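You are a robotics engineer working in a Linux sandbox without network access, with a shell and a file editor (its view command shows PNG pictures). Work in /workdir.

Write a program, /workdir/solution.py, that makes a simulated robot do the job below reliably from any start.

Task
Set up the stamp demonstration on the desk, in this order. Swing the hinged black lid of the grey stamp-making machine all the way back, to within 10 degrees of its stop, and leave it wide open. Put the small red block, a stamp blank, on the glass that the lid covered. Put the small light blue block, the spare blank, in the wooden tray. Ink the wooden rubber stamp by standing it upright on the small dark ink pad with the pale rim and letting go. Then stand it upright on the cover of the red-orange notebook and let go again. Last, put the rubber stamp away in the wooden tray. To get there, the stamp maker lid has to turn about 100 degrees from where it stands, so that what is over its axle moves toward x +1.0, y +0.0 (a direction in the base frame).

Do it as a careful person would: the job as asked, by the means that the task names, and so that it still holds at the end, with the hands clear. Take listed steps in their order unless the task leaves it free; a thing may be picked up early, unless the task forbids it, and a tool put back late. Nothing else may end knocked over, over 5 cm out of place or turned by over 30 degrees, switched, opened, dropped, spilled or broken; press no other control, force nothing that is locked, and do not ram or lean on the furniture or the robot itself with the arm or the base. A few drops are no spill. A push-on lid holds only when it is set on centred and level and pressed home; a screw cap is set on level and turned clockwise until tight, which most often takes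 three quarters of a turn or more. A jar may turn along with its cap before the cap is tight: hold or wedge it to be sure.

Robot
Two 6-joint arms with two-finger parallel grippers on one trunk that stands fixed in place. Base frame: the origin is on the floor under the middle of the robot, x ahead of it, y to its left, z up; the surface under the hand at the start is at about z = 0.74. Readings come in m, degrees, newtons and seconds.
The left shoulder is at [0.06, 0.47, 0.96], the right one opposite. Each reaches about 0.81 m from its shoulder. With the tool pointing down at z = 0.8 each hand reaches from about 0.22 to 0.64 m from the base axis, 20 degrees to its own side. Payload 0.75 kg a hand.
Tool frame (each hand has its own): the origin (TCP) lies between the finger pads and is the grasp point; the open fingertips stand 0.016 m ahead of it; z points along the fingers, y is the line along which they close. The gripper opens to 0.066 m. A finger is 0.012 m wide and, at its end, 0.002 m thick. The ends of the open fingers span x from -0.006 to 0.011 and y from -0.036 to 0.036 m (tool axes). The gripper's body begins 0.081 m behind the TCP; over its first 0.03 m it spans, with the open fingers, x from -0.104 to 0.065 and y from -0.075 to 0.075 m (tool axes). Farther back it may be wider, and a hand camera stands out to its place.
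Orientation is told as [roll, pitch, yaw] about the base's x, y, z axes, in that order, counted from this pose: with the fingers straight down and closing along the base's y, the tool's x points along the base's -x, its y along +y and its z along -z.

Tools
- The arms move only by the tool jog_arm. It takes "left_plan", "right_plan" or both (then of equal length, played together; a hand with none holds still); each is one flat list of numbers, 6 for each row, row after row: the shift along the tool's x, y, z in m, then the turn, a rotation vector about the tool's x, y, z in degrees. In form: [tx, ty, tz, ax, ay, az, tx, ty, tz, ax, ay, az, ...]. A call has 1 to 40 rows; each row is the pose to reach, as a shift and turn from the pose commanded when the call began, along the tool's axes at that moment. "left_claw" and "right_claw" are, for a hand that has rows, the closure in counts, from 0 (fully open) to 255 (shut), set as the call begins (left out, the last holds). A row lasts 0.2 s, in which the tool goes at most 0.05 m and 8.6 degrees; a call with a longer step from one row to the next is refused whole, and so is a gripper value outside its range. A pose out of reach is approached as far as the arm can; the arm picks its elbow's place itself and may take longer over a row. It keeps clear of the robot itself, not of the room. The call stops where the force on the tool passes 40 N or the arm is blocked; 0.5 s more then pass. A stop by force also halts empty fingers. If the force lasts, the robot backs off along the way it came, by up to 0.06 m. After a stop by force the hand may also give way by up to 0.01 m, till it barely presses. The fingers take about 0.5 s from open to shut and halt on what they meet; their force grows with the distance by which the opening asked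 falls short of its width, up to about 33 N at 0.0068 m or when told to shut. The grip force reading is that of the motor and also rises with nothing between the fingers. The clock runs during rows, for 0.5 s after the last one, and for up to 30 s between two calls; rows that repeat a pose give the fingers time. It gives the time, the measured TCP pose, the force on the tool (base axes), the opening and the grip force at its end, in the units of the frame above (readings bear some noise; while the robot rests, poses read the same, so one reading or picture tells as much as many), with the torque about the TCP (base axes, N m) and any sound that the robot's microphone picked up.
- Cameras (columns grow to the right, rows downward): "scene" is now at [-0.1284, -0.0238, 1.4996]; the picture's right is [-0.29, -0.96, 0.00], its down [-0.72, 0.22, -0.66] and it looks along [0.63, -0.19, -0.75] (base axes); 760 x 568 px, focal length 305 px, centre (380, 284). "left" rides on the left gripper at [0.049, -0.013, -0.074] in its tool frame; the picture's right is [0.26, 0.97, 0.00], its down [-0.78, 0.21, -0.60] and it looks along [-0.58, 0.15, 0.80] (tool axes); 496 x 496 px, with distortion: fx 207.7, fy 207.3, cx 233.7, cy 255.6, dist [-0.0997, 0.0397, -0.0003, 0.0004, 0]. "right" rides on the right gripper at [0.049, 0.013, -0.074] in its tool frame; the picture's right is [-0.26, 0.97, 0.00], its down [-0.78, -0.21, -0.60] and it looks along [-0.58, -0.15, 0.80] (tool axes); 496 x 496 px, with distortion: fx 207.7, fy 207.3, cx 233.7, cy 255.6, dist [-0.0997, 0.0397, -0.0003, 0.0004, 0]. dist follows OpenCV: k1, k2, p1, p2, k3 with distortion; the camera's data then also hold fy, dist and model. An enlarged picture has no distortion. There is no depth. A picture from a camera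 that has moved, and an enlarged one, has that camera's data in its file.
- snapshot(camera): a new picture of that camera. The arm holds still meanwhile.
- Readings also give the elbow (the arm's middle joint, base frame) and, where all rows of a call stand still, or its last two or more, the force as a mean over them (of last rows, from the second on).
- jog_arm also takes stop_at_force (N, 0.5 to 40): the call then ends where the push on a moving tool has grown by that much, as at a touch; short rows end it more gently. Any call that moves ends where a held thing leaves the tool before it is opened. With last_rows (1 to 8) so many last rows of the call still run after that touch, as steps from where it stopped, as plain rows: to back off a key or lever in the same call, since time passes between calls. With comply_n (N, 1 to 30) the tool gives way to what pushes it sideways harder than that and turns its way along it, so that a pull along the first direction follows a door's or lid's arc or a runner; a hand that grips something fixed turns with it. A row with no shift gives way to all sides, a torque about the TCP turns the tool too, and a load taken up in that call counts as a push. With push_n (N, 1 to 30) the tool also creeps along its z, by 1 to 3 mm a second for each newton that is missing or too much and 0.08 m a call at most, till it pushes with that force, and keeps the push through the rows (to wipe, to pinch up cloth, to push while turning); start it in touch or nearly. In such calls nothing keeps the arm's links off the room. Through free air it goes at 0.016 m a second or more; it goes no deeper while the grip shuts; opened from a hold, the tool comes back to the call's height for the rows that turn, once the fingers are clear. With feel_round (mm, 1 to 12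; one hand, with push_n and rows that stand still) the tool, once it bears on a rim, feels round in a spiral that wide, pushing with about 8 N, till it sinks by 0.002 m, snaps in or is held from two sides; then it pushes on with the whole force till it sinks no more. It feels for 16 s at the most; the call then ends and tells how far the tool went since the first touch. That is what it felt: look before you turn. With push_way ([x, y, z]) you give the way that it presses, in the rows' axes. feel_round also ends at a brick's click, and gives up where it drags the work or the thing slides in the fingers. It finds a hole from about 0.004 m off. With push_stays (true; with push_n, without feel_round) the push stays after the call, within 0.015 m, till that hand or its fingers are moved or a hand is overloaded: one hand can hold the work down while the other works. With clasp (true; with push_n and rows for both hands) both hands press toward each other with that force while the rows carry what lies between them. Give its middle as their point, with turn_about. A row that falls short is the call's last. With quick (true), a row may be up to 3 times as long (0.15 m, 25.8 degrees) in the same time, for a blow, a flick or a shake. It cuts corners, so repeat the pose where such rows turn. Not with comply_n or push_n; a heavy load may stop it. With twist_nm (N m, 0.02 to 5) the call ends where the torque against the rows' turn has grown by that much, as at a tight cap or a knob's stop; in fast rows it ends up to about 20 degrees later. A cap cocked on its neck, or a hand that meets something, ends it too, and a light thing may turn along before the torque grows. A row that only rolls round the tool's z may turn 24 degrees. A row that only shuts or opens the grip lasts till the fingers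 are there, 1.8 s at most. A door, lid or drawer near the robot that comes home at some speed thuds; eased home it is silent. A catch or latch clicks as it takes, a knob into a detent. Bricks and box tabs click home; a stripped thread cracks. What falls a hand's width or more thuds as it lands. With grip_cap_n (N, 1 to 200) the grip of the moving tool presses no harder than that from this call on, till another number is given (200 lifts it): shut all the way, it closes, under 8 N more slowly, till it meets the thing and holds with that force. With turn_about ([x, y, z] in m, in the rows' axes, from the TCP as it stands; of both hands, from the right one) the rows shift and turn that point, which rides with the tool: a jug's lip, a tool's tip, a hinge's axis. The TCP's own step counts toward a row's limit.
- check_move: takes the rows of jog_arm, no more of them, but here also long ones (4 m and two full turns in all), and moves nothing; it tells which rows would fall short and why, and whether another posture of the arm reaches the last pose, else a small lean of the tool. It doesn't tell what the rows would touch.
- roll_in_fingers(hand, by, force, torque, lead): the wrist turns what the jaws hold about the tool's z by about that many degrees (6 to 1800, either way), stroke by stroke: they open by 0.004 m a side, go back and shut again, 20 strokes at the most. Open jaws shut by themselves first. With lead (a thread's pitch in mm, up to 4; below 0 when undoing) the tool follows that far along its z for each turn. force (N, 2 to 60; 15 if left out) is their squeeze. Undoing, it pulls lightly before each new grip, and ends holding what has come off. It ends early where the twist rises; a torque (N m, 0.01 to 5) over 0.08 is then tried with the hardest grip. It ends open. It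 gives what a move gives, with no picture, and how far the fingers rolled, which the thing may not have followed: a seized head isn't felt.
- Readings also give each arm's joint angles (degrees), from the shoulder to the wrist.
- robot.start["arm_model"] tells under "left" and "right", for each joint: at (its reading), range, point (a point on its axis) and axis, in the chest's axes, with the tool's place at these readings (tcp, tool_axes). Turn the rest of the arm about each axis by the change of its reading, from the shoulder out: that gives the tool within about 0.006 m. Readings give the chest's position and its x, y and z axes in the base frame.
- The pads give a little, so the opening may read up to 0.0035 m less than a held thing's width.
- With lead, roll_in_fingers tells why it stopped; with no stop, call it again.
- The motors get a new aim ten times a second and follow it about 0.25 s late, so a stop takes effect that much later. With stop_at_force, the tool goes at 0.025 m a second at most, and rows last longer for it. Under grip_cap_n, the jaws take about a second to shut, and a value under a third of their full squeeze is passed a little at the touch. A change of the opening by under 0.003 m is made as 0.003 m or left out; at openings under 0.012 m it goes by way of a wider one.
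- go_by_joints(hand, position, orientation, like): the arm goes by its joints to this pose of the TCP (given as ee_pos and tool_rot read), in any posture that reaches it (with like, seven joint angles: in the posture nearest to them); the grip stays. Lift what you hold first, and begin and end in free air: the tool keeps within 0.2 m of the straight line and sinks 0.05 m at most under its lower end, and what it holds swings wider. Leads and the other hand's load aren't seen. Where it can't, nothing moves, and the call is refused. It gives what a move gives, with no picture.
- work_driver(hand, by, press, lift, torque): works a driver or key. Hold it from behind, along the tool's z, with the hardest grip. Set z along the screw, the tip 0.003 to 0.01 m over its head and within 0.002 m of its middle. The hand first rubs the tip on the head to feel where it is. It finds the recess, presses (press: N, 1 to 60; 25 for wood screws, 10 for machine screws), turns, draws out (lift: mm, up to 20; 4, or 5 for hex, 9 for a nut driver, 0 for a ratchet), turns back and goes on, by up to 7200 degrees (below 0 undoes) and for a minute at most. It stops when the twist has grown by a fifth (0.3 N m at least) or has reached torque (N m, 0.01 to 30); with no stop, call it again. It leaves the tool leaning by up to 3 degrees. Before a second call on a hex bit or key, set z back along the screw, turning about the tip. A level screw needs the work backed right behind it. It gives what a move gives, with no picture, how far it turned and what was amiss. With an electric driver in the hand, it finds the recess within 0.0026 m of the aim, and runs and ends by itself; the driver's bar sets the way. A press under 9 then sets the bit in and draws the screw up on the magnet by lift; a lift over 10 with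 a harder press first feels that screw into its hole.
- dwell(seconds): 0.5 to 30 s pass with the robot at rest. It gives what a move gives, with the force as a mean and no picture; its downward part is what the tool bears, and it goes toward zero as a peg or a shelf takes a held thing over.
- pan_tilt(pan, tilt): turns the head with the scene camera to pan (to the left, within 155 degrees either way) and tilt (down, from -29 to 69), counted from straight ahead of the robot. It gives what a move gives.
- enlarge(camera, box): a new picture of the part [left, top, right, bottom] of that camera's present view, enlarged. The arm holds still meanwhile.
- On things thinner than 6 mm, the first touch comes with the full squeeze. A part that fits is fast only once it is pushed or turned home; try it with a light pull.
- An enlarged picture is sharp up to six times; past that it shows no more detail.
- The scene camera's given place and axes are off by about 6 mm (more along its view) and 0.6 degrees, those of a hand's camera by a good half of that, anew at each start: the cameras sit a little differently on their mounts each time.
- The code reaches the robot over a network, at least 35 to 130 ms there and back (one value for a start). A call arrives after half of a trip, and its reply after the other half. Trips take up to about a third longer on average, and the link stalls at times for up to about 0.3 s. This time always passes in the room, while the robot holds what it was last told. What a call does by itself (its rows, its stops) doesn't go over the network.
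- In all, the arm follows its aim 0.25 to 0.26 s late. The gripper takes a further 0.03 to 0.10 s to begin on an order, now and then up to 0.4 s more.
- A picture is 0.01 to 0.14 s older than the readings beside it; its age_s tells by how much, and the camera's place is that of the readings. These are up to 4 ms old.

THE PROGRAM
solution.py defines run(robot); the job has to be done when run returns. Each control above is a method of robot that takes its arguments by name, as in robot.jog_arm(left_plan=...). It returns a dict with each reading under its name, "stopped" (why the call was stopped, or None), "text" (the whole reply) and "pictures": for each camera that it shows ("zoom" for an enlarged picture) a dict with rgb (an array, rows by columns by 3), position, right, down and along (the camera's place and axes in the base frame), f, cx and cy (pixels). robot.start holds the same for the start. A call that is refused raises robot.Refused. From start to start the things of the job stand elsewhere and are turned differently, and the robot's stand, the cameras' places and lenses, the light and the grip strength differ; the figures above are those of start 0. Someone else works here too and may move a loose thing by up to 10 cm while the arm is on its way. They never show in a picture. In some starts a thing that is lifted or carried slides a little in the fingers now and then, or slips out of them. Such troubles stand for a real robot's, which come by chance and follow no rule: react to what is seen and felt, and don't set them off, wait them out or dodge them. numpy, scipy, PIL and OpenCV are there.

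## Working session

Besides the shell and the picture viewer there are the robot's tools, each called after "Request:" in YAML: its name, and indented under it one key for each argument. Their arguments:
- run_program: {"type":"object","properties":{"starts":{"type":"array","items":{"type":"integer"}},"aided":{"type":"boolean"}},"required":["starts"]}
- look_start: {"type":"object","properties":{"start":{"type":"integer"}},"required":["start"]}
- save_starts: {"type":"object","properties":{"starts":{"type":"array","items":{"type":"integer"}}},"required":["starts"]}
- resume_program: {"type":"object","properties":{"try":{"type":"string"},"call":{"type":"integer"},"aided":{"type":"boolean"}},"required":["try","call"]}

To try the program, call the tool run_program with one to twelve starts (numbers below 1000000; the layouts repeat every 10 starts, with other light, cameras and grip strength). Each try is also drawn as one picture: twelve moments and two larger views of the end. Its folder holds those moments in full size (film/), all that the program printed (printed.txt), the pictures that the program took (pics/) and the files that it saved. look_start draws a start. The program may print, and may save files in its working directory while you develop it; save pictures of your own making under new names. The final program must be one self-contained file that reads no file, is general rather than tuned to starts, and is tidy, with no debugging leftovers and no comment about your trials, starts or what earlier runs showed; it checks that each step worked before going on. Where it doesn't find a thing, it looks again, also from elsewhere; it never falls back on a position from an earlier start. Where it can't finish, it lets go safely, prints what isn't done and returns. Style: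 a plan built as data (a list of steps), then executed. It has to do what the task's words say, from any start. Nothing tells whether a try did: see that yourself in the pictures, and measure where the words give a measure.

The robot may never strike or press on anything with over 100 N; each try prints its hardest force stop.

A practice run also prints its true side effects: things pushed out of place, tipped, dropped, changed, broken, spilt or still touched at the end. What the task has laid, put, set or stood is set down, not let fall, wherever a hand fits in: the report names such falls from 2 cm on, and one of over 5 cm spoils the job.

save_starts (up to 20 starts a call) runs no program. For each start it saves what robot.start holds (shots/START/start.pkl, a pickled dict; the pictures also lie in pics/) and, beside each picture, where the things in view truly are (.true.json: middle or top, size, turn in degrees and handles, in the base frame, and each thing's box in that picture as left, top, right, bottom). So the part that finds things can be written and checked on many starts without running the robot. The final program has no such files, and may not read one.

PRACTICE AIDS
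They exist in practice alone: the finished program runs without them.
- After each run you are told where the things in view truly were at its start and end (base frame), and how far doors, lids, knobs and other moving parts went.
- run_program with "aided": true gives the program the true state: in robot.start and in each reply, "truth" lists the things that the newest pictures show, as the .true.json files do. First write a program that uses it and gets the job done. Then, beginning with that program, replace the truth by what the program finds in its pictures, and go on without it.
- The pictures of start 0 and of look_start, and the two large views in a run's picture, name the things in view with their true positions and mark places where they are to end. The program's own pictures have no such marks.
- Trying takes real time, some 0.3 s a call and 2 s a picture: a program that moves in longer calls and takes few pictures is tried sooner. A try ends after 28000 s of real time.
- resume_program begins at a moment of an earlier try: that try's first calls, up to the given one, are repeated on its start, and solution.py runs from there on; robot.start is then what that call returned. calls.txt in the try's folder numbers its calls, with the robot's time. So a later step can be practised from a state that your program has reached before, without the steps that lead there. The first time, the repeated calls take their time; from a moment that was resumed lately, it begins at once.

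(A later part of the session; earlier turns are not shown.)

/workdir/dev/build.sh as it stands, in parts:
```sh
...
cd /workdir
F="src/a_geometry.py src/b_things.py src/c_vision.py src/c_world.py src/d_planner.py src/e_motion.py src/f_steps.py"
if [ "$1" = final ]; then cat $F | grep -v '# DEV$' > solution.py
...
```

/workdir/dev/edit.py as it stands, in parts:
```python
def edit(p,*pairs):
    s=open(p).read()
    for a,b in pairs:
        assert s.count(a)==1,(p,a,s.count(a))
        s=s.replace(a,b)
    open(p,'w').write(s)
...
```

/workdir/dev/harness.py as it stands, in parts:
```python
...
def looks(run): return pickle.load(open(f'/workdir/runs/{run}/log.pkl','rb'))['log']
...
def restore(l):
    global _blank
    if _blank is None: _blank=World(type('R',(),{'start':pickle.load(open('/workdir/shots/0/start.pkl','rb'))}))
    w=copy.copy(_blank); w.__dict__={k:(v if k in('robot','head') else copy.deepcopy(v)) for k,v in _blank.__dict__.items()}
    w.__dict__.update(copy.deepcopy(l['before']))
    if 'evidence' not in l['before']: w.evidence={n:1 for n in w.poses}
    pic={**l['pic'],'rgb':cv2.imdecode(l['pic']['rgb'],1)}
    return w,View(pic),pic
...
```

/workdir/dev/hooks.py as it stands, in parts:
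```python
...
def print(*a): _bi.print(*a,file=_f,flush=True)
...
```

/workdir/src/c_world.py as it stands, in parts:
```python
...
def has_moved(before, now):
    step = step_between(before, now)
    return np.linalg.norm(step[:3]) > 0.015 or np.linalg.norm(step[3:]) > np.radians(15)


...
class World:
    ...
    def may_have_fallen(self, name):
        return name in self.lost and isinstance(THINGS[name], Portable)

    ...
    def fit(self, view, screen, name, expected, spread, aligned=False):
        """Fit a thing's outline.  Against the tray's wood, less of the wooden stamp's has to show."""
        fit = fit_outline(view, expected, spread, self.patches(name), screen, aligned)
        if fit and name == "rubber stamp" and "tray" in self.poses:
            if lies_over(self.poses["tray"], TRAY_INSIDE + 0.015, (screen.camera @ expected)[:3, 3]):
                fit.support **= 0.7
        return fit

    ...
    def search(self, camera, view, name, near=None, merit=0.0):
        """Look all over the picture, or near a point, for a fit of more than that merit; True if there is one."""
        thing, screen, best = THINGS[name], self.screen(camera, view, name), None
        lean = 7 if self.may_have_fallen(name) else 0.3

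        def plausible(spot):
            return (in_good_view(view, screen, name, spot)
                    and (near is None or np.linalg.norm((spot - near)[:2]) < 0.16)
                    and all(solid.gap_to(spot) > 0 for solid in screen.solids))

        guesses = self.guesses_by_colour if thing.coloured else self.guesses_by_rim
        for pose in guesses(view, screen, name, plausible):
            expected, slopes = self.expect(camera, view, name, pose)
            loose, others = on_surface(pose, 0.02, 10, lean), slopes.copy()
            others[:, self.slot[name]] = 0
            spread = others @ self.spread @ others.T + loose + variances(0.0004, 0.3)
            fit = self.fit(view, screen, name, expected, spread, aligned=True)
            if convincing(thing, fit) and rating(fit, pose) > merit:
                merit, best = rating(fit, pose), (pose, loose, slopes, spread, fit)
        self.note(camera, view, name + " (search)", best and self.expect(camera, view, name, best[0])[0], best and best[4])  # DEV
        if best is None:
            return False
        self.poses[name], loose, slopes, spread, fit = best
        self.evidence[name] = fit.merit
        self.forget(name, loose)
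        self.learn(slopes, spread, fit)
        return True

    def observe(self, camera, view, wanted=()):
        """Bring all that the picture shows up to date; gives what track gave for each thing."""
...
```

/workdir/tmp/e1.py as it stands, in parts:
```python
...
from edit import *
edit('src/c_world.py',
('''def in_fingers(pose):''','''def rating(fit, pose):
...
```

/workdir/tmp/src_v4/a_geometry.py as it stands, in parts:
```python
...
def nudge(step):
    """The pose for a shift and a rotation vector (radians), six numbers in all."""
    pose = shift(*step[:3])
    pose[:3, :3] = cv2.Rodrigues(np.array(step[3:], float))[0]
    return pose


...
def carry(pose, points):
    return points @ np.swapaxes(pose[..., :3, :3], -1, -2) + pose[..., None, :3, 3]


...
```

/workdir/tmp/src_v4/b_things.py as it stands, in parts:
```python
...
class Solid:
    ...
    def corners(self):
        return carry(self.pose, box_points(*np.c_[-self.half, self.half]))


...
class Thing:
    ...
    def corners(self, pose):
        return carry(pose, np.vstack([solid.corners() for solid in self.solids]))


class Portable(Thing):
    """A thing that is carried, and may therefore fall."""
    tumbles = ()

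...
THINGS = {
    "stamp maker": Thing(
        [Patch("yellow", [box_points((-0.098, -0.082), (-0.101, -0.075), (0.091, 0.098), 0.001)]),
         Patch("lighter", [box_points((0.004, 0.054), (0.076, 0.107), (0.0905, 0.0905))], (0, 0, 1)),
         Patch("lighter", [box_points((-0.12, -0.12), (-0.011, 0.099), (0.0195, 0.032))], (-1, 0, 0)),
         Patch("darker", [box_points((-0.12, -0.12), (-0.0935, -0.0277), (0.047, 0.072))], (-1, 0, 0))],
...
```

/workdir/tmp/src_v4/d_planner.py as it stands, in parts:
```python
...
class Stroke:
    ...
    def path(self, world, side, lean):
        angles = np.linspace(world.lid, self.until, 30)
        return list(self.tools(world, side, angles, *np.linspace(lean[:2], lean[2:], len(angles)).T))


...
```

```bash
cd /workdir && cat src/c_vision.py
```

```text
# ----------------------------------------------------------------------------- seeing

# colour: (hue, its leeway, the chroma below which it counts as faint)
HUES = {"red": (25, 6, 12), "orange": (37, 5, 12), "brown": (49, 5, 10), "tan": (58, 6, 10),
        "yellow": (68, 6, 10), "blue": (-132, 14, 5)}
BODY_IN_VIEW = 0.87  # below this part of its height, a hand's picture shows the gripper's body


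class View:
    """A picture without distortion, its colours measured against the picture's own greys."""

    def __init__(self, picture):
        self.read_pose = shift(*picture["position"])
        axes = np.column_stack([picture["right"], picture["down"], picture["along"]])
        self.read_pose[:3, :3] = Rotation.from_matrix(axes).as_matrix()
        self.focal, self.centre = picture["f"], np.array([picture["cx"], picture["cy"]], float)
        rgb = picture["rgb"].astype(np.float32)
        self.valid = np.ones(rgb.shape[:2], np.float32)
        if "dist" in picture:
            self.valid[int(BODY_IN_VIEW * len(rgb)):] = 0
            rgb = self.straighten(rgb, picture)
        self.valid = cv2.erode(self.valid, np.ones((7, 7)), borderValue=0)
        red, green, blue = cv2.split(cv2.GaussianBlur(rgb, (0, 0), 0.7))
        blue = np.where(blue > 252, np.maximum(blue, 2 * green - red), blue)  # where it is clipped
        self.light = (red + green + blue) / 3
        self.tint = self.against_grey(red - green + 1j * ((red + green) / 2 - blue))
        self.tones = {}

    def straighten(self, rgb, picture, border=25):
        lens = np.array([[self.focal, 0, picture["cx"]], [0, picture["fy"], picture["cy"]], [0, 0, 1]])
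        self.centre = self.centre + border
        plain = np.array([[self.focal, 0, self.centre[0]], [0, self.focal, self.centre[1]], [0, 0, 1]])
        size = (rgb.shape[1] + 2 * border, rgb.shape[0] + 2 * border)
        maps = cv2.initUndistortRectifyMap(lens, np.array(picture["dist"]), None, plain, size, cv2.CV_32FC1)
        self.valid = cv2.remap(self.valid, *maps, cv2.INTER_NEAREST)
        return cv2.remap(rgb, *maps, cv2.INTER_CUBIC, borderMode=cv2.BORDER_REPLICATE)

    def against_grey(self, tint):
        """Take off the colour cast, which changes with brightness."""
        light, sample = self.light[::4, ::4].ravel() / 255, tint[::4, ::4].ravel()
        grey = np.abs(sample + 3 + 8j) < 30
        for leeway in (15, 9, 6):
            curve = np.polyfit(light[grey], sample[grey], 2)
            grey = np.abs(sample - np.polyval(curve, light)) < leeway
        return tint - np.polyval(curve, np.clip(self.light / 255, *np.percentile(light[grey], (1, 99))))

    def chroma(self, hue, leeway):
        """How strongly each pixel shows that hue."""
        tint = self.tint * np.exp(-1j * np.radians(hue))
        off = np.maximum(np.abs(tint.imag) - 1, 0) / np.maximum(tint.real, 1e-3)
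        return np.maximum(tint.real, 0) / (1 + np.minimum(off / np.radians(leeway), 99) ** 4)

    def light_blue(self):
        """In strong light it pales toward green; in the shade beside warm colours it looks merely grey."""
        hue, leeway, faint = HUES["blue"]
        glare = np.clip((self.light - 150) / 50, 0, 1)
        warmth = np.clip(-0.3 * (self.tint * np.exp(-1j * np.radians(hue))).real, 0, 2 * faint)
        gloom = np.clip(1 - self.light / 100, 0, 1)
        return self.chroma(hue - 22 * glare, leeway + 18 * glare) * (1 - gloom) - 3 * gloom - warmth

    def tone(self, colour):
        """An image that is higher inside a patch of that colour than around it."""
        if colour not in self.tones:
            if colour == "blue":
                tone = self.light_blue()
            elif colour in HUES:
                tone = self.chroma(*HUES[colour][:2])
            elif colour == "rimmed":
                # Only what is thin and pale counts.
                ground = cv2.morphologyEx(self.light, cv2.MORPH_OPEN, np.ones((13, 13)))
                tone = -60 * (self.light + 10) / (ground + 10)
            else:
                tone = self.light if colour == "lighter" else -self.light
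            self.tones[colour] = tone.astype(np.float32)
        return self.tones[colour]

    def contrast(self, colour, inner, outer):
        """How clearly tones inside and outside make an edge of that colour, from 0 to 1."""
        step, level = inner - outer, np.abs(inner) + np.abs(outer)
        if colour in HUES:
            return np.clip(step / (level + HUES[colour][2]) / 0.55, 0, 1)
        return np.interp(step / (level + 20), (0, 0.04, 0.13, 0.35), (0, 0.3, 0.65, 1))

    def pixels(self, points):
        """Where points of the camera's frame show."""
        return self.centre + self.focal * points[..., :2] / np.maximum(points[..., 2:], 1e-3)

    def shows(self, pixels):
        return read_at(self.valid, pixels) > 0.5


def read_at(image, pixels):
    spots = np.clip(pixels, -9, 9999).astype(np.float32).reshape(-1, pixels.shape[-2], 2)
    return cv2.remap(image, spots, None, cv2.INTER_LINEAR).reshape(pixels.shape[:-1])


@dataclass
class Screen:
    """What may hide a thing from a camera: boxes, and balls for the arms (base frame)."""
    camera: np.ndarray
    solids: list
    balls: np.ndarray

    def rays(self, points):
        rays = points @ self.camera[:3, :3].T
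        return unit(rays), np.linalg.norm(rays, axis=1)

    def behind_arms(self, points):
        """Which of these points of the camera's frame an arm hides."""
        (rays, length), centres = self.rays(points), self.balls[:, :3] - self.camera[:3, 3]
        along = rays @ centres.T
        miss = (centres**2).sum(1) - along**2 - self.balls[:, 3] ** 2
        return ((miss < 0) & (along > 0) & (along < length[:, None] + 0.004)).any(1)

    def behind_things(self, points):
        (rays, length), eye = self.rays(points), self.camera[:3, 3]
        hidden = np.zeros(len(points), bool)
        for solid in self.solids:
            axes = solid.pose[:3, :3]
            start, way = (eye - solid.pose[:3, 3]) @ axes, rays @ axes + 1e-12
            cuts = (np.array([-1, 1])[:, None, None] * (solid.half - 0.001) - start) / way
            enter, leave = cuts.min(0).max(1), cuts.max(0).min(1)
            hidden |= (enter < leave) & (enter > 0) & (enter < length - 0.003)
        return hidden


def hull_edge(view, pose, hull, count):
    """Points evenly along the outline of a hull, and the outline's outward normals."""
    flat = view.pixels(carry(pose, hull))
    ring = cv2.convexHull(flat.astype(np.float32), returnPoints=False)[:, 0]
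    sides = flat[np.roll(ring, -1)] - flat[ring]
    lengths = np.linalg.norm(sides, axis=1) + 1e-9
    normals = sides[:, ::-1] * (1, -1) / lengths[:, None]
    ends = np.cumsum(lengths)
    count = int(np.clip(ends[-1] / 3, 1, count))
    marks = (np.arange(count) + 0.5) * ends[-1] / count
    side = np.searchsorted(ends, marks)
    rest = ((ends[side] - marks) / lengths[side])[:, None]
    points = hull[ring][side] * rest + hull[np.roll(ring, -1)][side] * (1 - rest)
    return points, normals[side], (normals, (normals * flat[ring]).sum(1))


def patch_edges(view, pose, patch, count):
    """The stretches (points, outward normals) that bound a patch in the picture."""
    from_below = patch.sole is not None and invert(pose)[2, 3] < patch.sole[:, 2].max()
    edges = [hull_edge(view, pose, hull, count) for hull in patch.hulls + [patch.sole] * int(from_below)]
    for own, (spots, outward, _) in enumerate(edges):
        flat = view.pixels(carry(pose, spots))
        beyond = np.array([(flat @ sides.T - levels).max(1) for _, _, (sides, levels) in edges])
        if own < len(patch.hulls):
            keep = (np.delete(beyond, own, 0) > 1.5).all(0)
        else:
            keep, outward = (beyond < -2.5).any(0), -outward
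        if keep.any():
            yield spots[keep], outward[keep]


@dataclass
class Outline:
    """The part of a thing's outline that a camera should see; points are in the thing's frame.

    Of the whole outline, framed is the part in the picture and clear of the arms, and share
    the part that no other thing hides either.
    """
    points: np.ndarray
    normals: np.ndarray
    colours: np.ndarray
    share: float
    framed: float

    @classmethod
    def of(cls, view, expected, patches, screen, step=np.zeros(6), count=70):
        """The outline of the patches, a step away from their expected pose in the camera's frame."""
        pose = expected @ nudge(step)
        points, normals, colours, total, framed = [np.zeros((0, 3))], [np.zeros((0, 2))], [], 1, 0
        for patch in patches:
            seen = carry(pose, patch.hulls[0])
            if seen[:, 2].min() < 0.015:
                total += count
                continue
            if patch.facing is not None and unit(seen.mean(0)) @ pose[:3, :3] @ patch.facing > -0.2:
                continue
            for spots, outward in patch_edges(view, pose, patch, count):
                seen = carry(pose, spots)
                total += len(spots)
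                keep = view.shows(view.pixels(seen)) & ~screen.behind_arms(seen)
                framed += keep.sum()
                keep &= ~screen.behind_things(carry(expected, spots))
                points.append(spots[keep])
                normals.append(outward[keep])
                colours += [patch.colour] * keep.sum()
        return cls(np.vstack(points), np.vstack(normals), np.array(colours), len(colours) / total, framed / total)

    def usable(self):
        return len(self.points) >= 14 and self.share >= 0.2

    def best_shift(self, view, pixels, radius):
        """(score, shift in pixels) at which the outline lies best on the picture's edges."""
        stride = max(1.0, radius / 12)
        steps = np.arange(-12, 13)[np.abs(np.arange(-12, 13)) * stride <= radius + 0.5] * stride
        shifts = np.stack(np.meshgrid(steps, steps), -1).reshape(-1, 1, 2)
        score = np.zeros(len(shifts))
        for colour in set(self.colours):
            own = self.colours == colour
            spots, across = pixels[own] + shifts, self.normals[own] * (1.2 + 0.6 * stride)
            tone = view.tone(colour)
            edge = view.contrast(colour, read_at(tone, spots - across), read_at(tone, spots + across))
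            score += (edge * view.shows(spots)).sum(1) / len(pixels)
        best = np.argmax(score * (1 - 0.1 * (shifts[:, 0] ** 2).sum(1) / radius**2))
        return score[best], shifts[best, 0]

    def edges(self, view, pixels, radius):
        """For each point, the nearest good edge along its normal: (pixel, clearness)."""
        marks = np.arange(-2 * int(radius) - 6, 2 * int(radius) + 7) / 2
        spots = pixels[:, None] + marks[:, None] * self.normals[:, None]
        found, clear = np.zeros(len(pixels)), np.zeros(len(pixels))
        for colour in set(self.colours):
            own = self.colours == colour
            tone = read_at(view.tone(colour), spots[own])
            slope = tone[:, 2:-6] + tone[:, 3:-5] - tone[:, 5:-3] - tone[:, 6:-2]
            before, at, after = slope[:, :-2], slope[:, 1:-1], slope[:, 2:]
            edge = view.contrast(colour, tone[:, :-10], tone[:, 10:]) * (at >= before) * (at >= after)
            edge *= (at > 0.3 * (tone[:, :-10] - tone[:, 10:])) * view.shows(spots[own][:, 5:-5])
            pick = np.arange(own.sum()), (edge * np.exp(-0.7 * (marks[5:-5] / radius) ** 2)).argmax(1)
            bend = np.minimum(before[pick] - 2 * at[pick] + after[pick], -1e-6)
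            found[own] = marks[5:-5][pick[1]] + 0.25 * np.clip((before - after)[pick] / bend, -1, 1)
            clear[own] = edge[pick]
        return pixels + found[:, None] * self.normals, clear


def pixel_slopes(view, pose, points):
    """How the pixels of points move with a nudge of the pose: n x 2 x 6."""
    seen = carry(pose, points)
    by_point = np.concatenate([np.tile(np.eye(2), (len(seen), 1, 1)), -seen[:, :2, None] / seen[:, 2:, None]], 2)
    by_point = view.focal / seen[:, 2:, None] * by_point @ pose[:3, :3]
    return np.concatenate([by_point, np.cross(points[:, None], by_point)], 2)


@dataclass
class Fit:
    """A thing's pose in a picture, as a step from the expected one."""
    step: np.ndarray
    spread: np.ndarray
    support: float
    clearness: float
    share: float
    framed: float
    surprise: float

    @property
    def merit(self):
        return self.support * (0.6 + 0.4 * self.share) - 0.003 * self.surprise


def fit_outline(view, pose, spread, patches, screen, aligned=False):
    """Fit the patches to the picture, from an expected pose (camera frame) and its covariance.

    A pose that is aligned already lies about right on the picture, however uncertain it is.
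    """
    outline = Outline.of(view, pose, patches, screen)
    if not outline.usable():
        return None
    slopes = pixel_slopes(view, pose, outline.points)
    doubt = np.sqrt(np.einsum("nij,jk,nik->n", slopes, spread, slopes).mean())
    pixels = view.pixels(carry(pose, outline.points))
    if aligned:
        doubt = min(doubt, 0.13 * np.sqrt(pixels.var(0).sum()))
    _, offset = outline.best_shift(view, pixels, np.clip(2.5 * doubt, 3, 45))
    pixel = max(1.0, 0.0007 * view.focal / np.linalg.norm(pose[:3, 3]))

    # The seventh unknown is how far blur moves all edges outward, in pixels.
    prior = np.diag(np.full(7, 1 / 0.35**2))
    prior[:6, :6] = np.linalg.inv(spread)
    step = np.zeros(7)
    for radius in np.clip(doubt * np.array([1.0, 0.7, 0.4, 0.2, 0, 0]), 2.5 * pixel, 14 * pixel):
        found, clear = outline.edges(view, pixels + offset, radius)
        weight = (clear > 0.3) * clear * min(1, 16 / len(clear)) / (0.6 * pixel) ** 2
        miss = ((found - pixels - offset) * outline.normals).sum(1)
        for _ in range(3):
            trust = weight / (1 + (miss / (0.45 * radius)) ** 2) ** 2
            now = pose @ nudge(step[:6])
            slopes = np.einsum("ni,nij->nj", outline.normals, pixel_slopes(view, now, outline.points))
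            slopes = np.c_[slopes, np.ones(len(slopes))]
            miss = ((found - view.pixels(carry(now, outline.points))) * outline.normals).sum(1) - step[6]
            sureness = prior + slopes.T @ (slopes * trust[:, None])
            change = np.linalg.solve(sureness, slopes.T @ (trust * miss) - prior @ step)
            step, miss = step + change, miss - slopes @ change
        support = np.mean((clear > 0.3) * np.exp(-0.5 * (miss / (1.2 * pixel)) ** 4))
        outline, offset = Outline.of(view, pose, patches, screen, step[:6]), 0
        if not outline.usable():
            return None
        pixels = view.pixels(carry(pose @ nudge(step[:6]), outline.points))
    return Fit(step[:6], np.linalg.inv(sureness)[:6, :6], support, clear.mean(), outline.share,
               outline.framed, step @ prior @ step)


CELL = 0.002


def level_grid(height, cell):
    """Points in rows and columns all over the desk, at that height."""
    xs, ys = np.meshgrid(np.arange(0.12, 0.88, cell), np.arange(-0.62, 0.5, cell))
    return np.stack([xs, ys, np.full_like(xs, height)], -1)


def peaks(merit, least):
    """The indices of the local peaks, the highest first."""
    tops = (merit > least) & (merit == cv2.dilate(merit, np.ones((9, 9))))
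    return tuple(np.argwhere(tops)[np.argsort(-merit[tops])].T)


def blobs(view, screen, colour, size, height):
    """Places on a level plane where the picture has a spot of that colour and size, the best first."""
    places = level_grid(height, 2 * CELL)
    pixels = view.pixels(carry(invert(screen.camera), places))
    tone, shown = read_at(view.tone(colour), pixels), view.shows(pixels).astype(np.float32)
    if colour == "blue":
        # Shadows and dark grey things look faintly blue as well.
        tone = np.maximum(tone * read_at(view.light, pixels) / 150 - HUES[colour][2], 0)
    near, wide = (cv2.GaussianBlur(tone * shown, (0, 0), size * k / CELL)
                  / (cv2.GaussianBlur(shown, (0, 0), size * k / CELL) + 1e-6) for k in (0.15, 0.4))
    return places[peaks((near - wide) / HUES[colour][2] * shown, 0.25)]


def pale_frames(view, screen, half, height):
    """Poses on a level plane at which a thin pale line frames a plain rectangle, the best first."""
    places = level_grid(height, CELL)
    seen = carry(invert(screen.camera), places)
    pixels, few = view.pixels(seen), seen[::3, ::3].reshape(-1, 3)
    free = ~(screen.behind_arms(few) | screen.behind_things(few)).reshape(seen[::3, ::3].shape[:2])
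    shown = view.shows(pixels) * cv2.resize(free.astype(np.float32), seen.shape[1::-1])
    light = np.log(np.maximum(read_at(view.light, pixels), 0) + 10)
    lines = np.minimum(cv2.morphologyEx(light, cv2.MORPH_TOPHAT, np.ones((7, 7))) / 0.25, 1) * shown
    spots = np.stack(np.meshgrid(*[np.arange(-26, 27) * CELL] * 2), -1)
    angles, merits = np.arange(0, 180, 6), []
    for angle in angles:
        outside = (np.abs(spots @ turn("z", angle)[:2, :2]) - half).max(-1)
        rim, inside = (part / part.sum() for part in (np.exp(-(outside / 0.002 - 1) ** 2), outside < -0.004))
        merits.append(cv2.filter2D(lines, -1, rim - inside) / np.maximum(cv2.filter2D(shown, -1, rim), 0.55))
    best = peaks(np.max(merits, 0), 0.12)
    return moved(turn("z", angles[np.argmax(merits, 0)[best]]), places[best])
```

View /workdir/tmp/a.png

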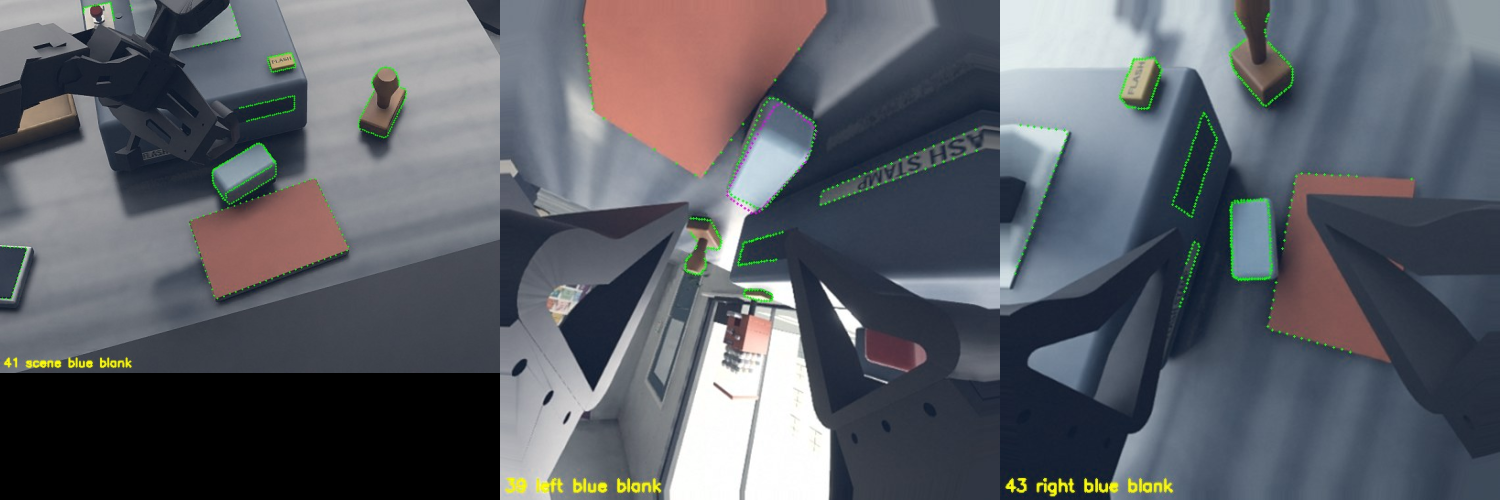

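```bash
cd /workdir && awk '/DROP/{f=1} f' runs/028_start497/log.txt | grep -E "moved|DROP|blue blank:|blue\*|way blue|RELEASE|STOP|stop" | sed -E 's/(note|tray|stam|red |rubb|ink )\*?:[^ ]+ ?//g' | cut -c1-130 | head -70
```

```text
DROP blue blank [0.45 0.12 0.83]
  [50] scene ('tray',) 3.0s blue*:0.84/0.9/2 
         blue blank: true [0.452, 0.123, 0.764] yaw 79.0 tilt 0 foot 0.745 err [-9.4  0.1  0.8] 1 tilt~82
  [51] scene ('blue blank',) 2.1s blue:0.85/0.9/0 blue*:- blue*:- 
         blue blank: true [0.452, 0.123, 0.764] yaw 79.0 tilt 0 foot 0.745 err [-9.3  0.1  0.8] 1 tilt~82
  [52] scene ('blue blank',) 3.1s blue:0.88/0.9/0 blue*:- 
         blue blank: true [0.452, 0.123, 0.764] yaw 79.0 tilt 0 foot 0.745 err [-9.1  0.   0.6] 1 tilt~82
         blue blank: true [0.452, 0.123, 0.764] yaw 79.0 tilt 0 foot 0.745 err [-8.8 -0.1  0. ] 0 tilt~81
   way blue blank direct 5.262847040329244 left [np.float64(3.7555462260901376), np.float64(25.754178409432715)]
  [54] left ('blue blank',) 1.6s blue:0.86/1.0/4 blue*:0.94/1.0/1 
         blue blank: true [0.452, 0.123, 0.764] yaw 79.0 tilt 0 foot 0.745 err [-7.4 -1.3  0.3] -0 tilt~1
put the blue blank in the tray: the blue blank has been moved
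  [55] scene ('tray',) 1.9s blue:0.58/0.7/1 blue*:0.87/0.7/2 blue*:- 
         blue blank: true [0.452, 0.123, 0.764] yaw 79.0 tilt 0 foot 0.745 err [-9.4  0.2  0.6] 1 tilt~84
  [56] scene ('blue blank',) 2.0s blue:0.85/0.7/0 blue*:- blue*:- 
         blue blank: true [0.452, 0.123, 0.764] yaw 79.0 tilt 0 foot 0.745 err [-9.3  0.2  0.7] 1 tilt~84
  [57] scene ('blue blank',) 1.5s blue:0.86/0.9/0 blue*:- 
         blue blank: true [0.452, 0.123, 0.764] yaw 79.0 tilt 0 foot 0.745 err [-9.2  0.   0.6] 1 tilt~83
         blue blank: true [0.452, 0.123, 0.764] yaw 79.0 tilt 0 foot 0.745 err [-9.  -0.1  0.2] 0 tilt~82
   way blue blank direct 5.968206093590124 left [np.float64(3.8638512767225217), np.float64(22.60048477112638)]
  [59] left ('blue blank',) 1.4s blue:0.69/1.0/1 blue*:0.94/1.0/2 
         blue blank: true [0.452, 0.123, 0.764] yaw 79.0 tilt 0 foot 0.745 err [-6.7 -1.4 -0.9] -0 tilt~5
put the blue blank in the tray: the blue blank has been moved
  [60] scene ('tray',) 1.4s blue:0.53/0.6/1 blue*:- 
  [61] scene ('blue blank',) 1.7s blue:0.53/0.6/1 blue*:- blue*:- 
         blue blank: true [0.452, 0.123, 0.764] yaw 79.0 tilt 0 foot 0.745 err [-6.9 -1.6 -1. ] -0 tilt~5
  [62] scene ('blue blank',) 1.5s blue:0.68/0.9/0 blue*:0.87/0.9/3 
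         blue blank: true [0.452, 0.123, 0.764] yaw 79.0 tilt 0 foot 0.745 err [-9.2 -0.4  1.2] 0 tilt~82
         blue blank: true [0.452, 0.123, 0.764] yaw 79.0 tilt 0 foot 0.745 err [-8.8 -0.5  0.5] -0 tilt~81
   way blue blank direct 6.307128588444103 left [np.float64(4.216282168556887), np.float64(25.107500413479862)]
  [64] left ('blue blank',) 1.5s blue:0.89/1.0/4 blue*:0.99/1.0/0 
         blue blank: true [0.452, 0.123, 0.764] yaw 79.0 tilt 0 foot 0.745 err [-7.5 -1.2  0.4] -0 tilt~2
put the blue blank in the tray: the blue blank has been moved
  [65] scene ('tray',) 2.0s blue:0.65/0.8/0 blue*:0.89/0.8/1 blue*:- 
         blue blank: true [0.452, 0.123, 0.764] yaw 79.0 tilt 0 foot 0.745 err [-9.1 -0.1  1.1] -0 tilt~83
  [66] scene ('blue blank',) 1.9s blue:0.85/0.8/0 blue*:- blue*:- 
         blue blank: true [0.452, 0.123, 0.764] yaw 79.0 tilt 0 foot 0.745 err [-9.  -0.1  1.1] -0 tilt~83
  [67] scene ('blue blank',) 2.8s blue:0.82/0.9/0 blue*:- blue*:- 
         blue blank: true [0.452, 0.123, 0.764] yaw 79.0 tilt 0 foot 0.745 err [-8.9 -0.1  0.8] -0 tilt~83
         blue blank: true [0.452, 0.123, 0.764] yaw 79.0 tilt 0 foot 0.745 err [-8.8 -0.2  0.5] -0 tilt~82
         blue blank: true [0.452, 0.123, 0.764] yaw 79.0 tilt 0 foot 0.745 err [-8.6 -0.2  0.1] -1 tilt~82
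   way blue blank direct 6.545561700197213 left [np.float64(4.196083917887038), None]
  [70] left ('blue blank',) 3.7s blue:0.51/1.0/5 blue*:0.90/1.0/1 
         blue blank: true [0.452, 0.123, 0.764] yaw 79.0 tilt 0 foot 0.745 err [-7.6 -3.1 -0.6] -1 tilt~1
put the blue blank in the tray: the blue blank has been moved
  [71] scene ('tray',) 1.9s blue:0.61/0.7/3 blue*:0.85/0.8/2 blue*:- 
         blue blank: true [0.452, 0.123, 0.764] yaw 79.0 tilt 0 foot 0.745 err [-8.9 -0.   0.9] 0 tilt~84
  [72] scene ('blue blank',) 1.9s blue:0.86/0.8/0 blue*:- blue*:- 
         blue blank: true [0.452, 0.123, 0.764] yaw 79.0 tilt 0 foot 0.745 err [-8.9 -0.   1.2] 0 tilt~83
  [73] scene ('blue blank',) 1.6s blue:0.87/0.9/0 blue*:- 
         blue blank: true [0.452, 0.123, 0.764] yaw 79.0 tilt 0 foot 0.745 err [-8.8 -0.2  1. ] 0 tilt~83
         blue blank: true [0.452, 0.123, 0.764] yaw 79.0 tilt 0 foot 0.745 err [-8.7 -0.2  0.6] -0 tilt~82
   way blue blank direct 6.609515864674714 left [np.float64(4.141739064960888), np.float64(23.643794056128346)]
  [75] left ('blue blank',) 1.6s blue:0.85/0.9/3 blue*:0.89/1.0/4 
         blue blank: true [0.452, 0.123, 0.764] yaw 79.0 tilt 0 foot 0.745 err [-7.1 -0.9  0.4] -1 tilt~2
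put the blue blank in the tray: the blue blank has been moved
  [76] scene ('tray',) 1.9s blue:0.49/0.6/1 blue*:0.83/0.6/1 blue*:- 
         blue blank: true [0.452, 0.123, 0.764] yaw 79.0 tilt 0 foot 0.745 err [-9.  -0.2  0.4] -1 tilt~85
  [77] scene ('blue blank',) 1.8s blue:0.83/0.6/0 blue*:- blue*:- 
         blue blank: true [0.452, 0.123, 0.764] yaw 79.0 tilt 0 foot 0.745 err [-8.8 -0.2  0.7] -0 tilt~84
  [78] scene ('blue blank',) 1.4s blue:0.87/0.9/1 blue*:- 
         blue blank: true [0.452, 0.123, 0.764] yaw 79.0 tilt 0 foot 0.745 err [-8.6 -0.2  0.6] -1 tilt~83
         blue blank: true [0.452, 0.123, 0.764] yaw 79.0 tilt 0 foot 0.745 err [-8.7 -0.3  0.4] -1 tilt~82
   way blue blank direct 6.823390417071424 left [np.float64(4.717194140538111), np.float64(22.28797661391041)]
  [80] left ('blue blank',) 1.6s blue:0.63/1.0/1 blue*:0.97/1.0/1 
         blue blank: true [0.452, 0.123, 0.764] yaw 79.0 tilt 0 foot 0.745 err [-9.7 -1.3 -0.1] -1 tilt~92
  [81] left ('blue blank',) 1.5s blue:0.64/1.0/1 blue*:0.96/1.0/2 
         blue blank: true [0.452, 0.123, 0.764] yaw 79.0 tilt 0 foot 0.745 err [-8.5 -1.3 -0.4] -0 tilt~7
put the blue blank in the tray: the blue blank has been moved
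  [82] scene ('tray',) 1.4s blue:0.64/0.9/1 blue*:0.88/0.9/2 
```

```bash
cd /workdir && awk '/DROP rubber/{f=1} f' runs/028_start496/log.txt | grep -E "moved|DROP|rubber stamp:|rubb\*|way|RELEASE|STOP|stop|arm can" | sed -E 's/(note|tray|stam|red |blue|ink )\*?:[^ ]+ ?//g' | cut -c1-130 | head -24; cat src/d_planner.py
```

```text
DROP rubber stamp [0.5  0.13 0.81]
  [106] scene ('tray',) 3.6s rubb*:-
  [107] scene ('rubber stamp',) 1.5s rubb*:-
  [108] scene ('rubber stamp',) 1.2s rubb*:-
  [109] left ('rubber stamp',) 3.2s rubb*:0.99/0.6/1
         rubber stamp: true [0.625, 0.042, 0.756] yaw -4.0 tilt 93 foot 0.737 err [-2.2  4.4 -1.1] -0 tilt~95
  [110] left ('rubber stamp',) 0.8s rubb:0.97/0.7/1 rubb*:- 
         rubber stamp: true [0.625, 0.042, 0.756] yaw -4.0 tilt 93 foot 0.737 err [-1.7  3.6 -0.9] 0 tilt~94
  [111] left ('rubber stamp',) 2.0s rubb:0.96/0.6/1 rubb*:- 
         rubber stamp: true [0.625, 0.042, 0.756] yaw -4.0 tilt 93 foot 0.737 err [-1.6  3.4 -0.8] 0 tilt~94
   way rubber stamp direct inf None [None, None]
   ways 0.49330494460426444 left [inf]
put the rubber stamp in the tray: no arm can take the rubber stamp there
  [112] scene ('tray',) 1.4s rubb:0.88/1.0/0 rubb*:- 
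  [113] scene ('rubber stamp',) 1.1s rubb:0.88/1.0/0 rubb*:- 
         rubber stamp: true [0.625, 0.042, 0.756] yaw -4.0 tilt 93 foot 0.737 err [-1.6  3.6 -1.1] 0 tilt~93
  [114] left ('rubber stamp',) 1.1s rubb:0.99/0.7/1 rubb*:- 
         rubber stamp: true [0.625, 0.042, 0.756] yaw -4.0 tilt 93 foot 0.737 err [-1.6  3.5 -1.2] 0 tilt~94
   way rubber stamp direct inf None [None, None]
   ways 0.49722819027009224 left [inf]
put the rubber stamp in the tray: no arm can take the rubber stamp there
  [115] scene ('tray',) 1.3s rubb:0.90/1.0/0 rubb*:- 
  [116] scene ('rubber stamp',) 1.3s rubb:0.91/1.0/0 rubb*:- 
         rubber stamp: true [0.625, 0.042, 0.756] yaw -4.0 tilt 93 foot 0.737 err [-1.3  3.6 -1.3] 0 tilt~93


# ----------------------------------------------------------------------------- planning

HOVER = 0.07
GRIP_OPENINGS = (0.066, 0.054)


def spheres(pose, balls):
    centres = carry(pose, balls[:, :3])
    return centres, np.broadcast_to(balls[:, 3], centres.shape[:-1])


def least_gap(solids, centres, radii):
    return np.min([(solid.gap_to(centres) - radii).min(-1) for solid in solids], axis=0)


def arm_gap(side, joints, opening, solids, sag=0.0):
    """How far forearm, hand and fingers stay from the solids, for each posture."""
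    elbow, tool = links(side, joints)
    hand = spheres(moved(tool, -sag * UP), np.vstack([finger_balls(opening), HAND_BALLS]))
    return np.minimum(least_gap(solids, *hand), least_gap(solids, *spheres(elbow, FOREARM_BALLS)))


def tightness(gap, least, ample):
    """The cost of a gap: 0 from ample on, steep below least, and soon infinite."""
    cost = 3 * np.clip((ample - gap) / (ample - least), 0, None) ** 2 + 3000 * np.clip(least - gap, 0, None)
    return np.where(gap < least - 0.006, np.inf, cost)


def way_out(tool):
    """The direction in which the hand comes to a thing on the desk and leaves it."""
    return unit(UP - 0.5 * tool[..., :3, 2])


def backed(tool, length):
    return moved(tool, way_out(tool) * length)


def visit_cost(world, side, tools, opening, solids, floors):
    """The cost of coming down to each tool pose: strain on the arm and nearness to things."""
    stages = np.stack([backed(tools, back) for back in (0, HOVER / 3, HOVER)])
    joints = joints_for(side, stages)
    cost = strain(joints).max(0)
    free = np.isfinite(cost)
    if free.any():
        around = arm_gap(side, joints[:, free], opening, solids).min(0)
        below = arm_gap(side, joints[0, free], opening, floors)
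        # The robot keeps its arms off its own board, and goes by the joints' readings in that.
        own = arm_gap(side, world.read_joints_for(side, tools[free]), opening, [ROBOT_BOARD])
        cost[free] += tightness(around, 0.003, 0.022) + tightness(below, 0.002, 0.008) + tightness(own, 0.005, 0.014)
    return cost


@dataclass
class Grip:
    """A way to take a thing: the hand, its pose in the thing's frame, and its opening."""
    side: str
    grasp: np.ndarray
    opening: float
    cost: float
    joints: np.ndarray


def detour(start, end):
    """A small cost for turning the joints far."""
    return np.abs(end - start).max(-1) / 500


def failed_before(world, tools):
    """A cost for tool poses much like those at which something has gone wrong."""
    cost = np.zeros(tools.shape[:-2])
    for tool in world.failures:
        apart = np.linalg.norm(tools[..., :3, 3] - tool[:3, 3], axis=-1) / 0.03
        turned = np.linalg.norm(tools[..., :3, :3] - tool[:3, :3], axis=(-1, -2)) / 0.4
        cost += np.exp(-apart**2 - turned**2)
    return cost


def grips_for(world, name, side, pose):
    """The ways in which a hand can take the thing at that pose, the best first."""
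    grasps, costs = map(np.array, zip(*THINGS[name].grasps(pose)))
    solids, floors = world.obstacles(name, pose)
    tools = pose @ grasps
    joints = joints_for(side, tools)
    costs += detour(joints_for(side, world.tool(side)), joints) + failed_before(world, tools)
    options = np.array([costs + visit_cost(world, side, tools, opening, solids, floors) + 0.8 * rank
                        for rank, opening in enumerate(GRIP_OPENINGS)])
    best, opening = options.min(0), options.argmin(0)
    return [Grip(side, grasps[i], GRIP_OPENINGS[opening[i]], best[i], joints[i])
            for i in np.argsort(best) if np.isfinite(best[i])]


def best_landing(world, name, grips, spots):
    """(cost, grip, spot) of the cheapest way to set the thing on one of the (pose, cost) spots."""
    best = (np.inf, None, None)
    if not grips or not spots:
        return best
    side = grips[0].side
    poses, spot_costs = map(np.array, zip(*spots))
    tools = poses[None] @ np.array([grip.grasp for grip in grips])[:, None]
    joints = joints_for(side, tools)
    base = np.array([grip.cost + detour(grip.joints, own) for grip, own in zip(grips, joints)])
    base += spot_costs + failed_before(world, tools)
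    bound = (base + strain(joints)).ravel()
    solids, floors = world.obstacles(name, poses[0])
    for batch in np.array_split(np.argsort(bound), len(bound) // 400 + 1):
        if bound[batch[0]] >= best[0]:
            break
        g, s = np.unravel_index(batch, base.shape)
        cost = base[g, s] + visit_cost(world, side, tools[g, s], THINGS[name].release, solids, floors)
        i = cost.argmin()
        if cost[i] < best[0]:
            best = (cost[i], grips[g[i]], poses[s[i]])
    return best


def cheapest(world, name, grips, spots):
    """The best landing of all, given a list of grips for each hand."""
    return min((best_landing(world, name, own[:150], spots) for own in grips), key=lambda way: way[0])


def vias(side, joints):
    """Postures with the hand higher up, or drawn in toward the shoulder as well."""
    tool = links(side, joints)[1]
    inward = unit((SHOULDERS[side] - tool)[:3, 3] * (1, 1, 0))
    tools = [moved(tool, lift * UP + draw * inward)
             for lift in (0, 0.03, 0.06, 0.1, 0.15, 0.22, 0.32) for draw in (0, 0.08, 0.16, 0.24)]
    postures = np.tile(joints, (len(tools), 1))
    postures[:, 1:3] = joints_for(side, np.array(tools))[:, 1:3]
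    # A nearly straight arm sways: the shoulder lifts the hand instead.
    postures[:, 1:3] += np.clip(min(joints[2], 45) - postures[:, 2:3], 0, None) * (-0.5, 1)
    postures[:, 4] -= (postures - joints)[:, 1:3].sum(1) * np.cos(np.radians(joints[3]))
    return np.clip(postures, np.minimum(JOINT_LOW + 3, joints), np.maximum(JOINT_HIGH - 3, joints))


def route(side, start, goal, opening, solids, load=None):
    """Postures from start to goal that keep clear of the solids; a load is carried low."""
    def gaps(joints):
        gap = arm_gap(side, joints, opening, solids, sag=0.012)
        if load is not None:
            tool = moved(links(side, joints)[1], -0.012 * UP)
            gap = np.minimum(gap, least_gap(solids, *spheres(tool, load)))
        return gap

    ways = np.array([[start, *middle, goal] for middle in itertools.product(vias(side, start), vias(side, goal))])
    efforts = np.linalg.norm(np.diff(ways, axis=1)[..., :3], axis=-1).sum(1) / 60
    if load is not None:
        efforts += 10 * links(side, ways)[1][..., 2, 3].max(1)
    ends = links(side, np.array([start, goal]))[1][:, None, :3, 3]
    end_gaps = gaps(np.array([start, goal]))[:, None] - 0.003
    best_cost, best = np.inf, None
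    for effort, knots in zip(np.sort(efforts), ways[np.argsort(efforts)]):
        if effort >= best_cost:
            break
        path = np.vstack([np.linspace(a, b, int(np.abs(b - a).max() / 2.5) + 2)[1:]
                          for a, b in zip(knots, knots[1:])])
        from_ends = np.linalg.norm(links(side, path)[1][:, :3, 3] - ends, axis=-1)
        tight = tightness(gaps(path), np.minimum(0.008, (end_gaps + 0.3 * from_ends).min(0)), 0.03)
        cost = effort + 4 * tight.mean() + tight.max()
        if cost < best_cost:
            best_cost, best = cost, path
    if best is None:
        raise Trouble(f"no clear way for the {side} arm")
    return best


@dataclass
class Site:
    """A level rectangle on a support, with the offsets from its middle at which a thing may go."""
    label: str
    support: str
    top: np.ndarray
    half: np.ndarray
    offsets: list
    ample: float

    def frame(self, world):
        return world.pose(self.support) @ self.top

    def margin(self, name, pose):
        """How far a thing stays inside the rectangle; its pose is in the rectangle's frame."""
        return (self.half - np.abs(THINGS[name].corners(pose)[:, :2])).min()

    def spots(self, world, name):
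        """(pose, cost) for standing the thing here; the middle is liked best."""
        spots, stance = [], world.stance(name)
        for (x, y), angle in itertools.product(self.offsets, range(0, 360, 10)):
            pose = shift(x, y) @ turn("z", angle) @ stance
            cost = tightness(self.margin(name, pose), 0.005, self.ample) + np.hypot(x, y) / 0.1
            if np.isfinite(cost):
                spots.append((self.frame(world) @ pose, float(cost)))
        return spaced(world, name, spots, 0.005, 0.03, beside=self.support)

    def bears(self, world, name):
        """Whether the thing stands here as it should."""
        pose = invert(self.frame(world)) @ world.pose(name)
        foot = pose @ invert(world.stance(name))
        return self.margin(name, pose) > -0.003 and abs(foot[2, 3]) < 0.005 and foot[2, 2] > 0.98


def spaced(world, name, spots, least, ample, beside=None):
    """The spots, priced by their nearness to other things."""
    solids = [ROBOT_BOARD] + world.solids(name, beside)
    gaps = least_gap(solids, *spheres(np.array([pose for pose, _ in spots]), THINGS[name].balls))
    return [(pose, cost + extra) for (pose, cost), extra in zip(spots, tightness(gaps, least, ample))
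            if np.isfinite(extra)]


def stretch(side, pose):
    """A rough cost for how far an arm has to reach for a thing at that pose."""
    far = np.linalg.norm(SHOULDERS[side][:2, 3] - pose[:2, 3])
    return (max(far - 0.52, 0) / 0.07) ** 2


def nearer_hand(pose):
    return "left" if pose[1, 3] > 0 else "right"


def desk_spots(world, name, side, stance, room=0.05):
    """Free spots on the desk from which the given hand can take the thing again."""
    places = [shift(x, y, DESK) for x in np.arange(0.26, 0.43, 0.025) for y in np.arange(-0.4, 0.301, 0.025)]
    spots = [(place @ turn("z", angle) @ stance, stretch(side, place) + (max(0.29 - place[0, 3], 0) / 0.04) ** 2)
             for place in places if stretch(side, place) < 6 for angle in range(0, 360, 30)]
    return spaced(world, name, spots, 0.3 * room, room)


def free_grips(world, name, side):
    """The ways in which a hand could hold the thing, if it had the choice."""
    grasps = sorted(THINGS[name].grasps(world.stance(name)), key=lambda grasp: grasp[1])
    return [Grip(side, grasp, 0, cost, joints_for(side, world.tool(side))) for grasp, cost in grasps]


@dataclass
class Stroke:
    """A way to swing the lid: the tool follows a point of it, from that far behind, up to an angle."""
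    point: np.ndarray
    behind: float
    until: float
    opening: float
    hover: float

    def tools(self, world, side, angles, pitch, swing):
        """Tool poses on the point; the fingers are one above the other."""
        roll = -90 if side == "right" else 90
        tools = world.pose("stamp maker") @ turn("y", 90 + pitch) @ turn("z", roll) @ turn("y", -swing)
        tools[:, :3, 3] = (world.lid_pose(angles) @ self.point)[:, :3, 3]
        return tools @ shift(z=-self.behind)

    def plan(self, world):
        """The hand that does it best, and its lean: pitch and swing at the start and at the end."""
        angles = np.linspace(world.lid, self.until, 9)
        solids = [DESK_SOLID, ROBOT_BOARD] + world.solids("lid")
        walls = [[wall.at(world.lid_pose(angle)) for wall in LID_SOLIDS[1:]] for angle in angles[[0, -1]]]
        best = (np.inf, None, None)
        for side, *lean in itertools.product(SHOULDERS, *[range(-16, 33, 8), (0, 10, 20)] * 2):
            tools = self.tools(world, side, angles, *np.linspace(lean[:2], lean[2:], len(angles)).T)
            joints = joints_for(side, np.vstack([tools[:1] @ shift(z=-self.hover), tools]))
            cost = strain(joints).max() + np.sum((np.subtract(lean, (20, 5, 20, 10)) / 35) ** 2)
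            if cost < best[0]:
                cost += tightness(arm_gap(side, joints, self.opening, solids).min(), 0.003, 0.022)
                for wall, posture in zip(walls, (joints[:2], joints[-1:])):
                    cost += tightness(arm_gap(side, posture, 0.6 * self.opening, wall).min(), -0.004, 0.012)
                best = min(best, (cost, side, lean), key=lambda option: option[0])
        if best[1] is None:
            raise Trouble("no arm reaches the lid")
        return best[1:]

    def path(self, world, side, lean):
        angles = np.linspace(world.lid, self.until, 30)
        return list(self.tools(world, side, angles, *np.linspace(lean[:2], lean[2:], len(angles)).T))


LIFT_BY_BAR = Stroke(LID_BAR, behind=0.003, until=86, opening=0.034, hover=0.05)
PUSH_HOME = Stroke(LID_INSIDE, behind=0.016, until=LID_STOP, opening=0.0, hover=0.1)
```

```bash
cd /workdir && cp -r src tmp/src_v5 && python3 - <<'EOF'
import sys; sys.path.insert(0,'dev')
from edit import *
edit('src/b_things.py',
('''        return carry(pose, np.vstack([solid.corners() for solid in self.solids]))
''','''        return carry(pose, np.vstack([solid.corners() for solid in self.solids]))

    def fills_same_space(self, pose, other):
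        gaps = np.linalg.norm(self.corners(pose)[:, None] - self.corners(other), axis=-1)
        return max(gaps.min(0).max(), gaps.min(1).max()) < 0.016
'''))
edit('src/c_world.py',
('''        self.poses[name], loose, slopes, spread, fit = best
        self.evidence[name] = fit.merit
''','''        pose, loose, slopes, spread, fit = best
        if self.may_have_fallen(name) and name in self.poses and fit.merit < self.evidence[name] + 0.03:
            # A block looks much the same on any face: it takes better evidence to turn it over.
            before, now = self.poses[name], pose @ nudge(fit.step)
            if has_moved(before, now) and thing.fills_same_space(before, now):
                return True
        self.poses[name], self.evidence[name] = pose, fit.merit
'''))
EOF
cat > tmp/flip.py <<'EOF'
import sys; sys.path.insert(0,'/workdir/dev')
from harness import *
for run,idx in (('028_start499',[39,41,43,44,46,47,49,53,55,56,66,72,73]),('028_start497',[54,55,59,62,64,65,70,71,80,81,82])):
    L=looks(run)
    for i in idx:
        l=L[i]; w,v,pic=restore(l); name='blue blank'
        before=w.poses[name].copy(); ev=w.evidence[name]
        w.evidence[name]=1.0
        f=w.observe(l['camera'],v,(name,))
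        now=w.poses[name]
        c=THINGS[name].corners
        g=np.linalg.norm(c(before)[:,None]-c(now),axis=-1)
        print(run,i,l['camera'],f[name],round(ev,2),round(w.evidence[name],2),'moved',has_moved(before,now),round(1000*max(g.min(0).max(),g.min(1).max()),1))
EOF
python3 tmp/flip.py
```

```text
Traceback (most recent call last):
  File "/workdir/tmp/flip.py", line 9, in <module>
    f=w.observe(l['camera'],v,(name,))
                ~^^^^^^^^^^
KeyError: 'camera'
```

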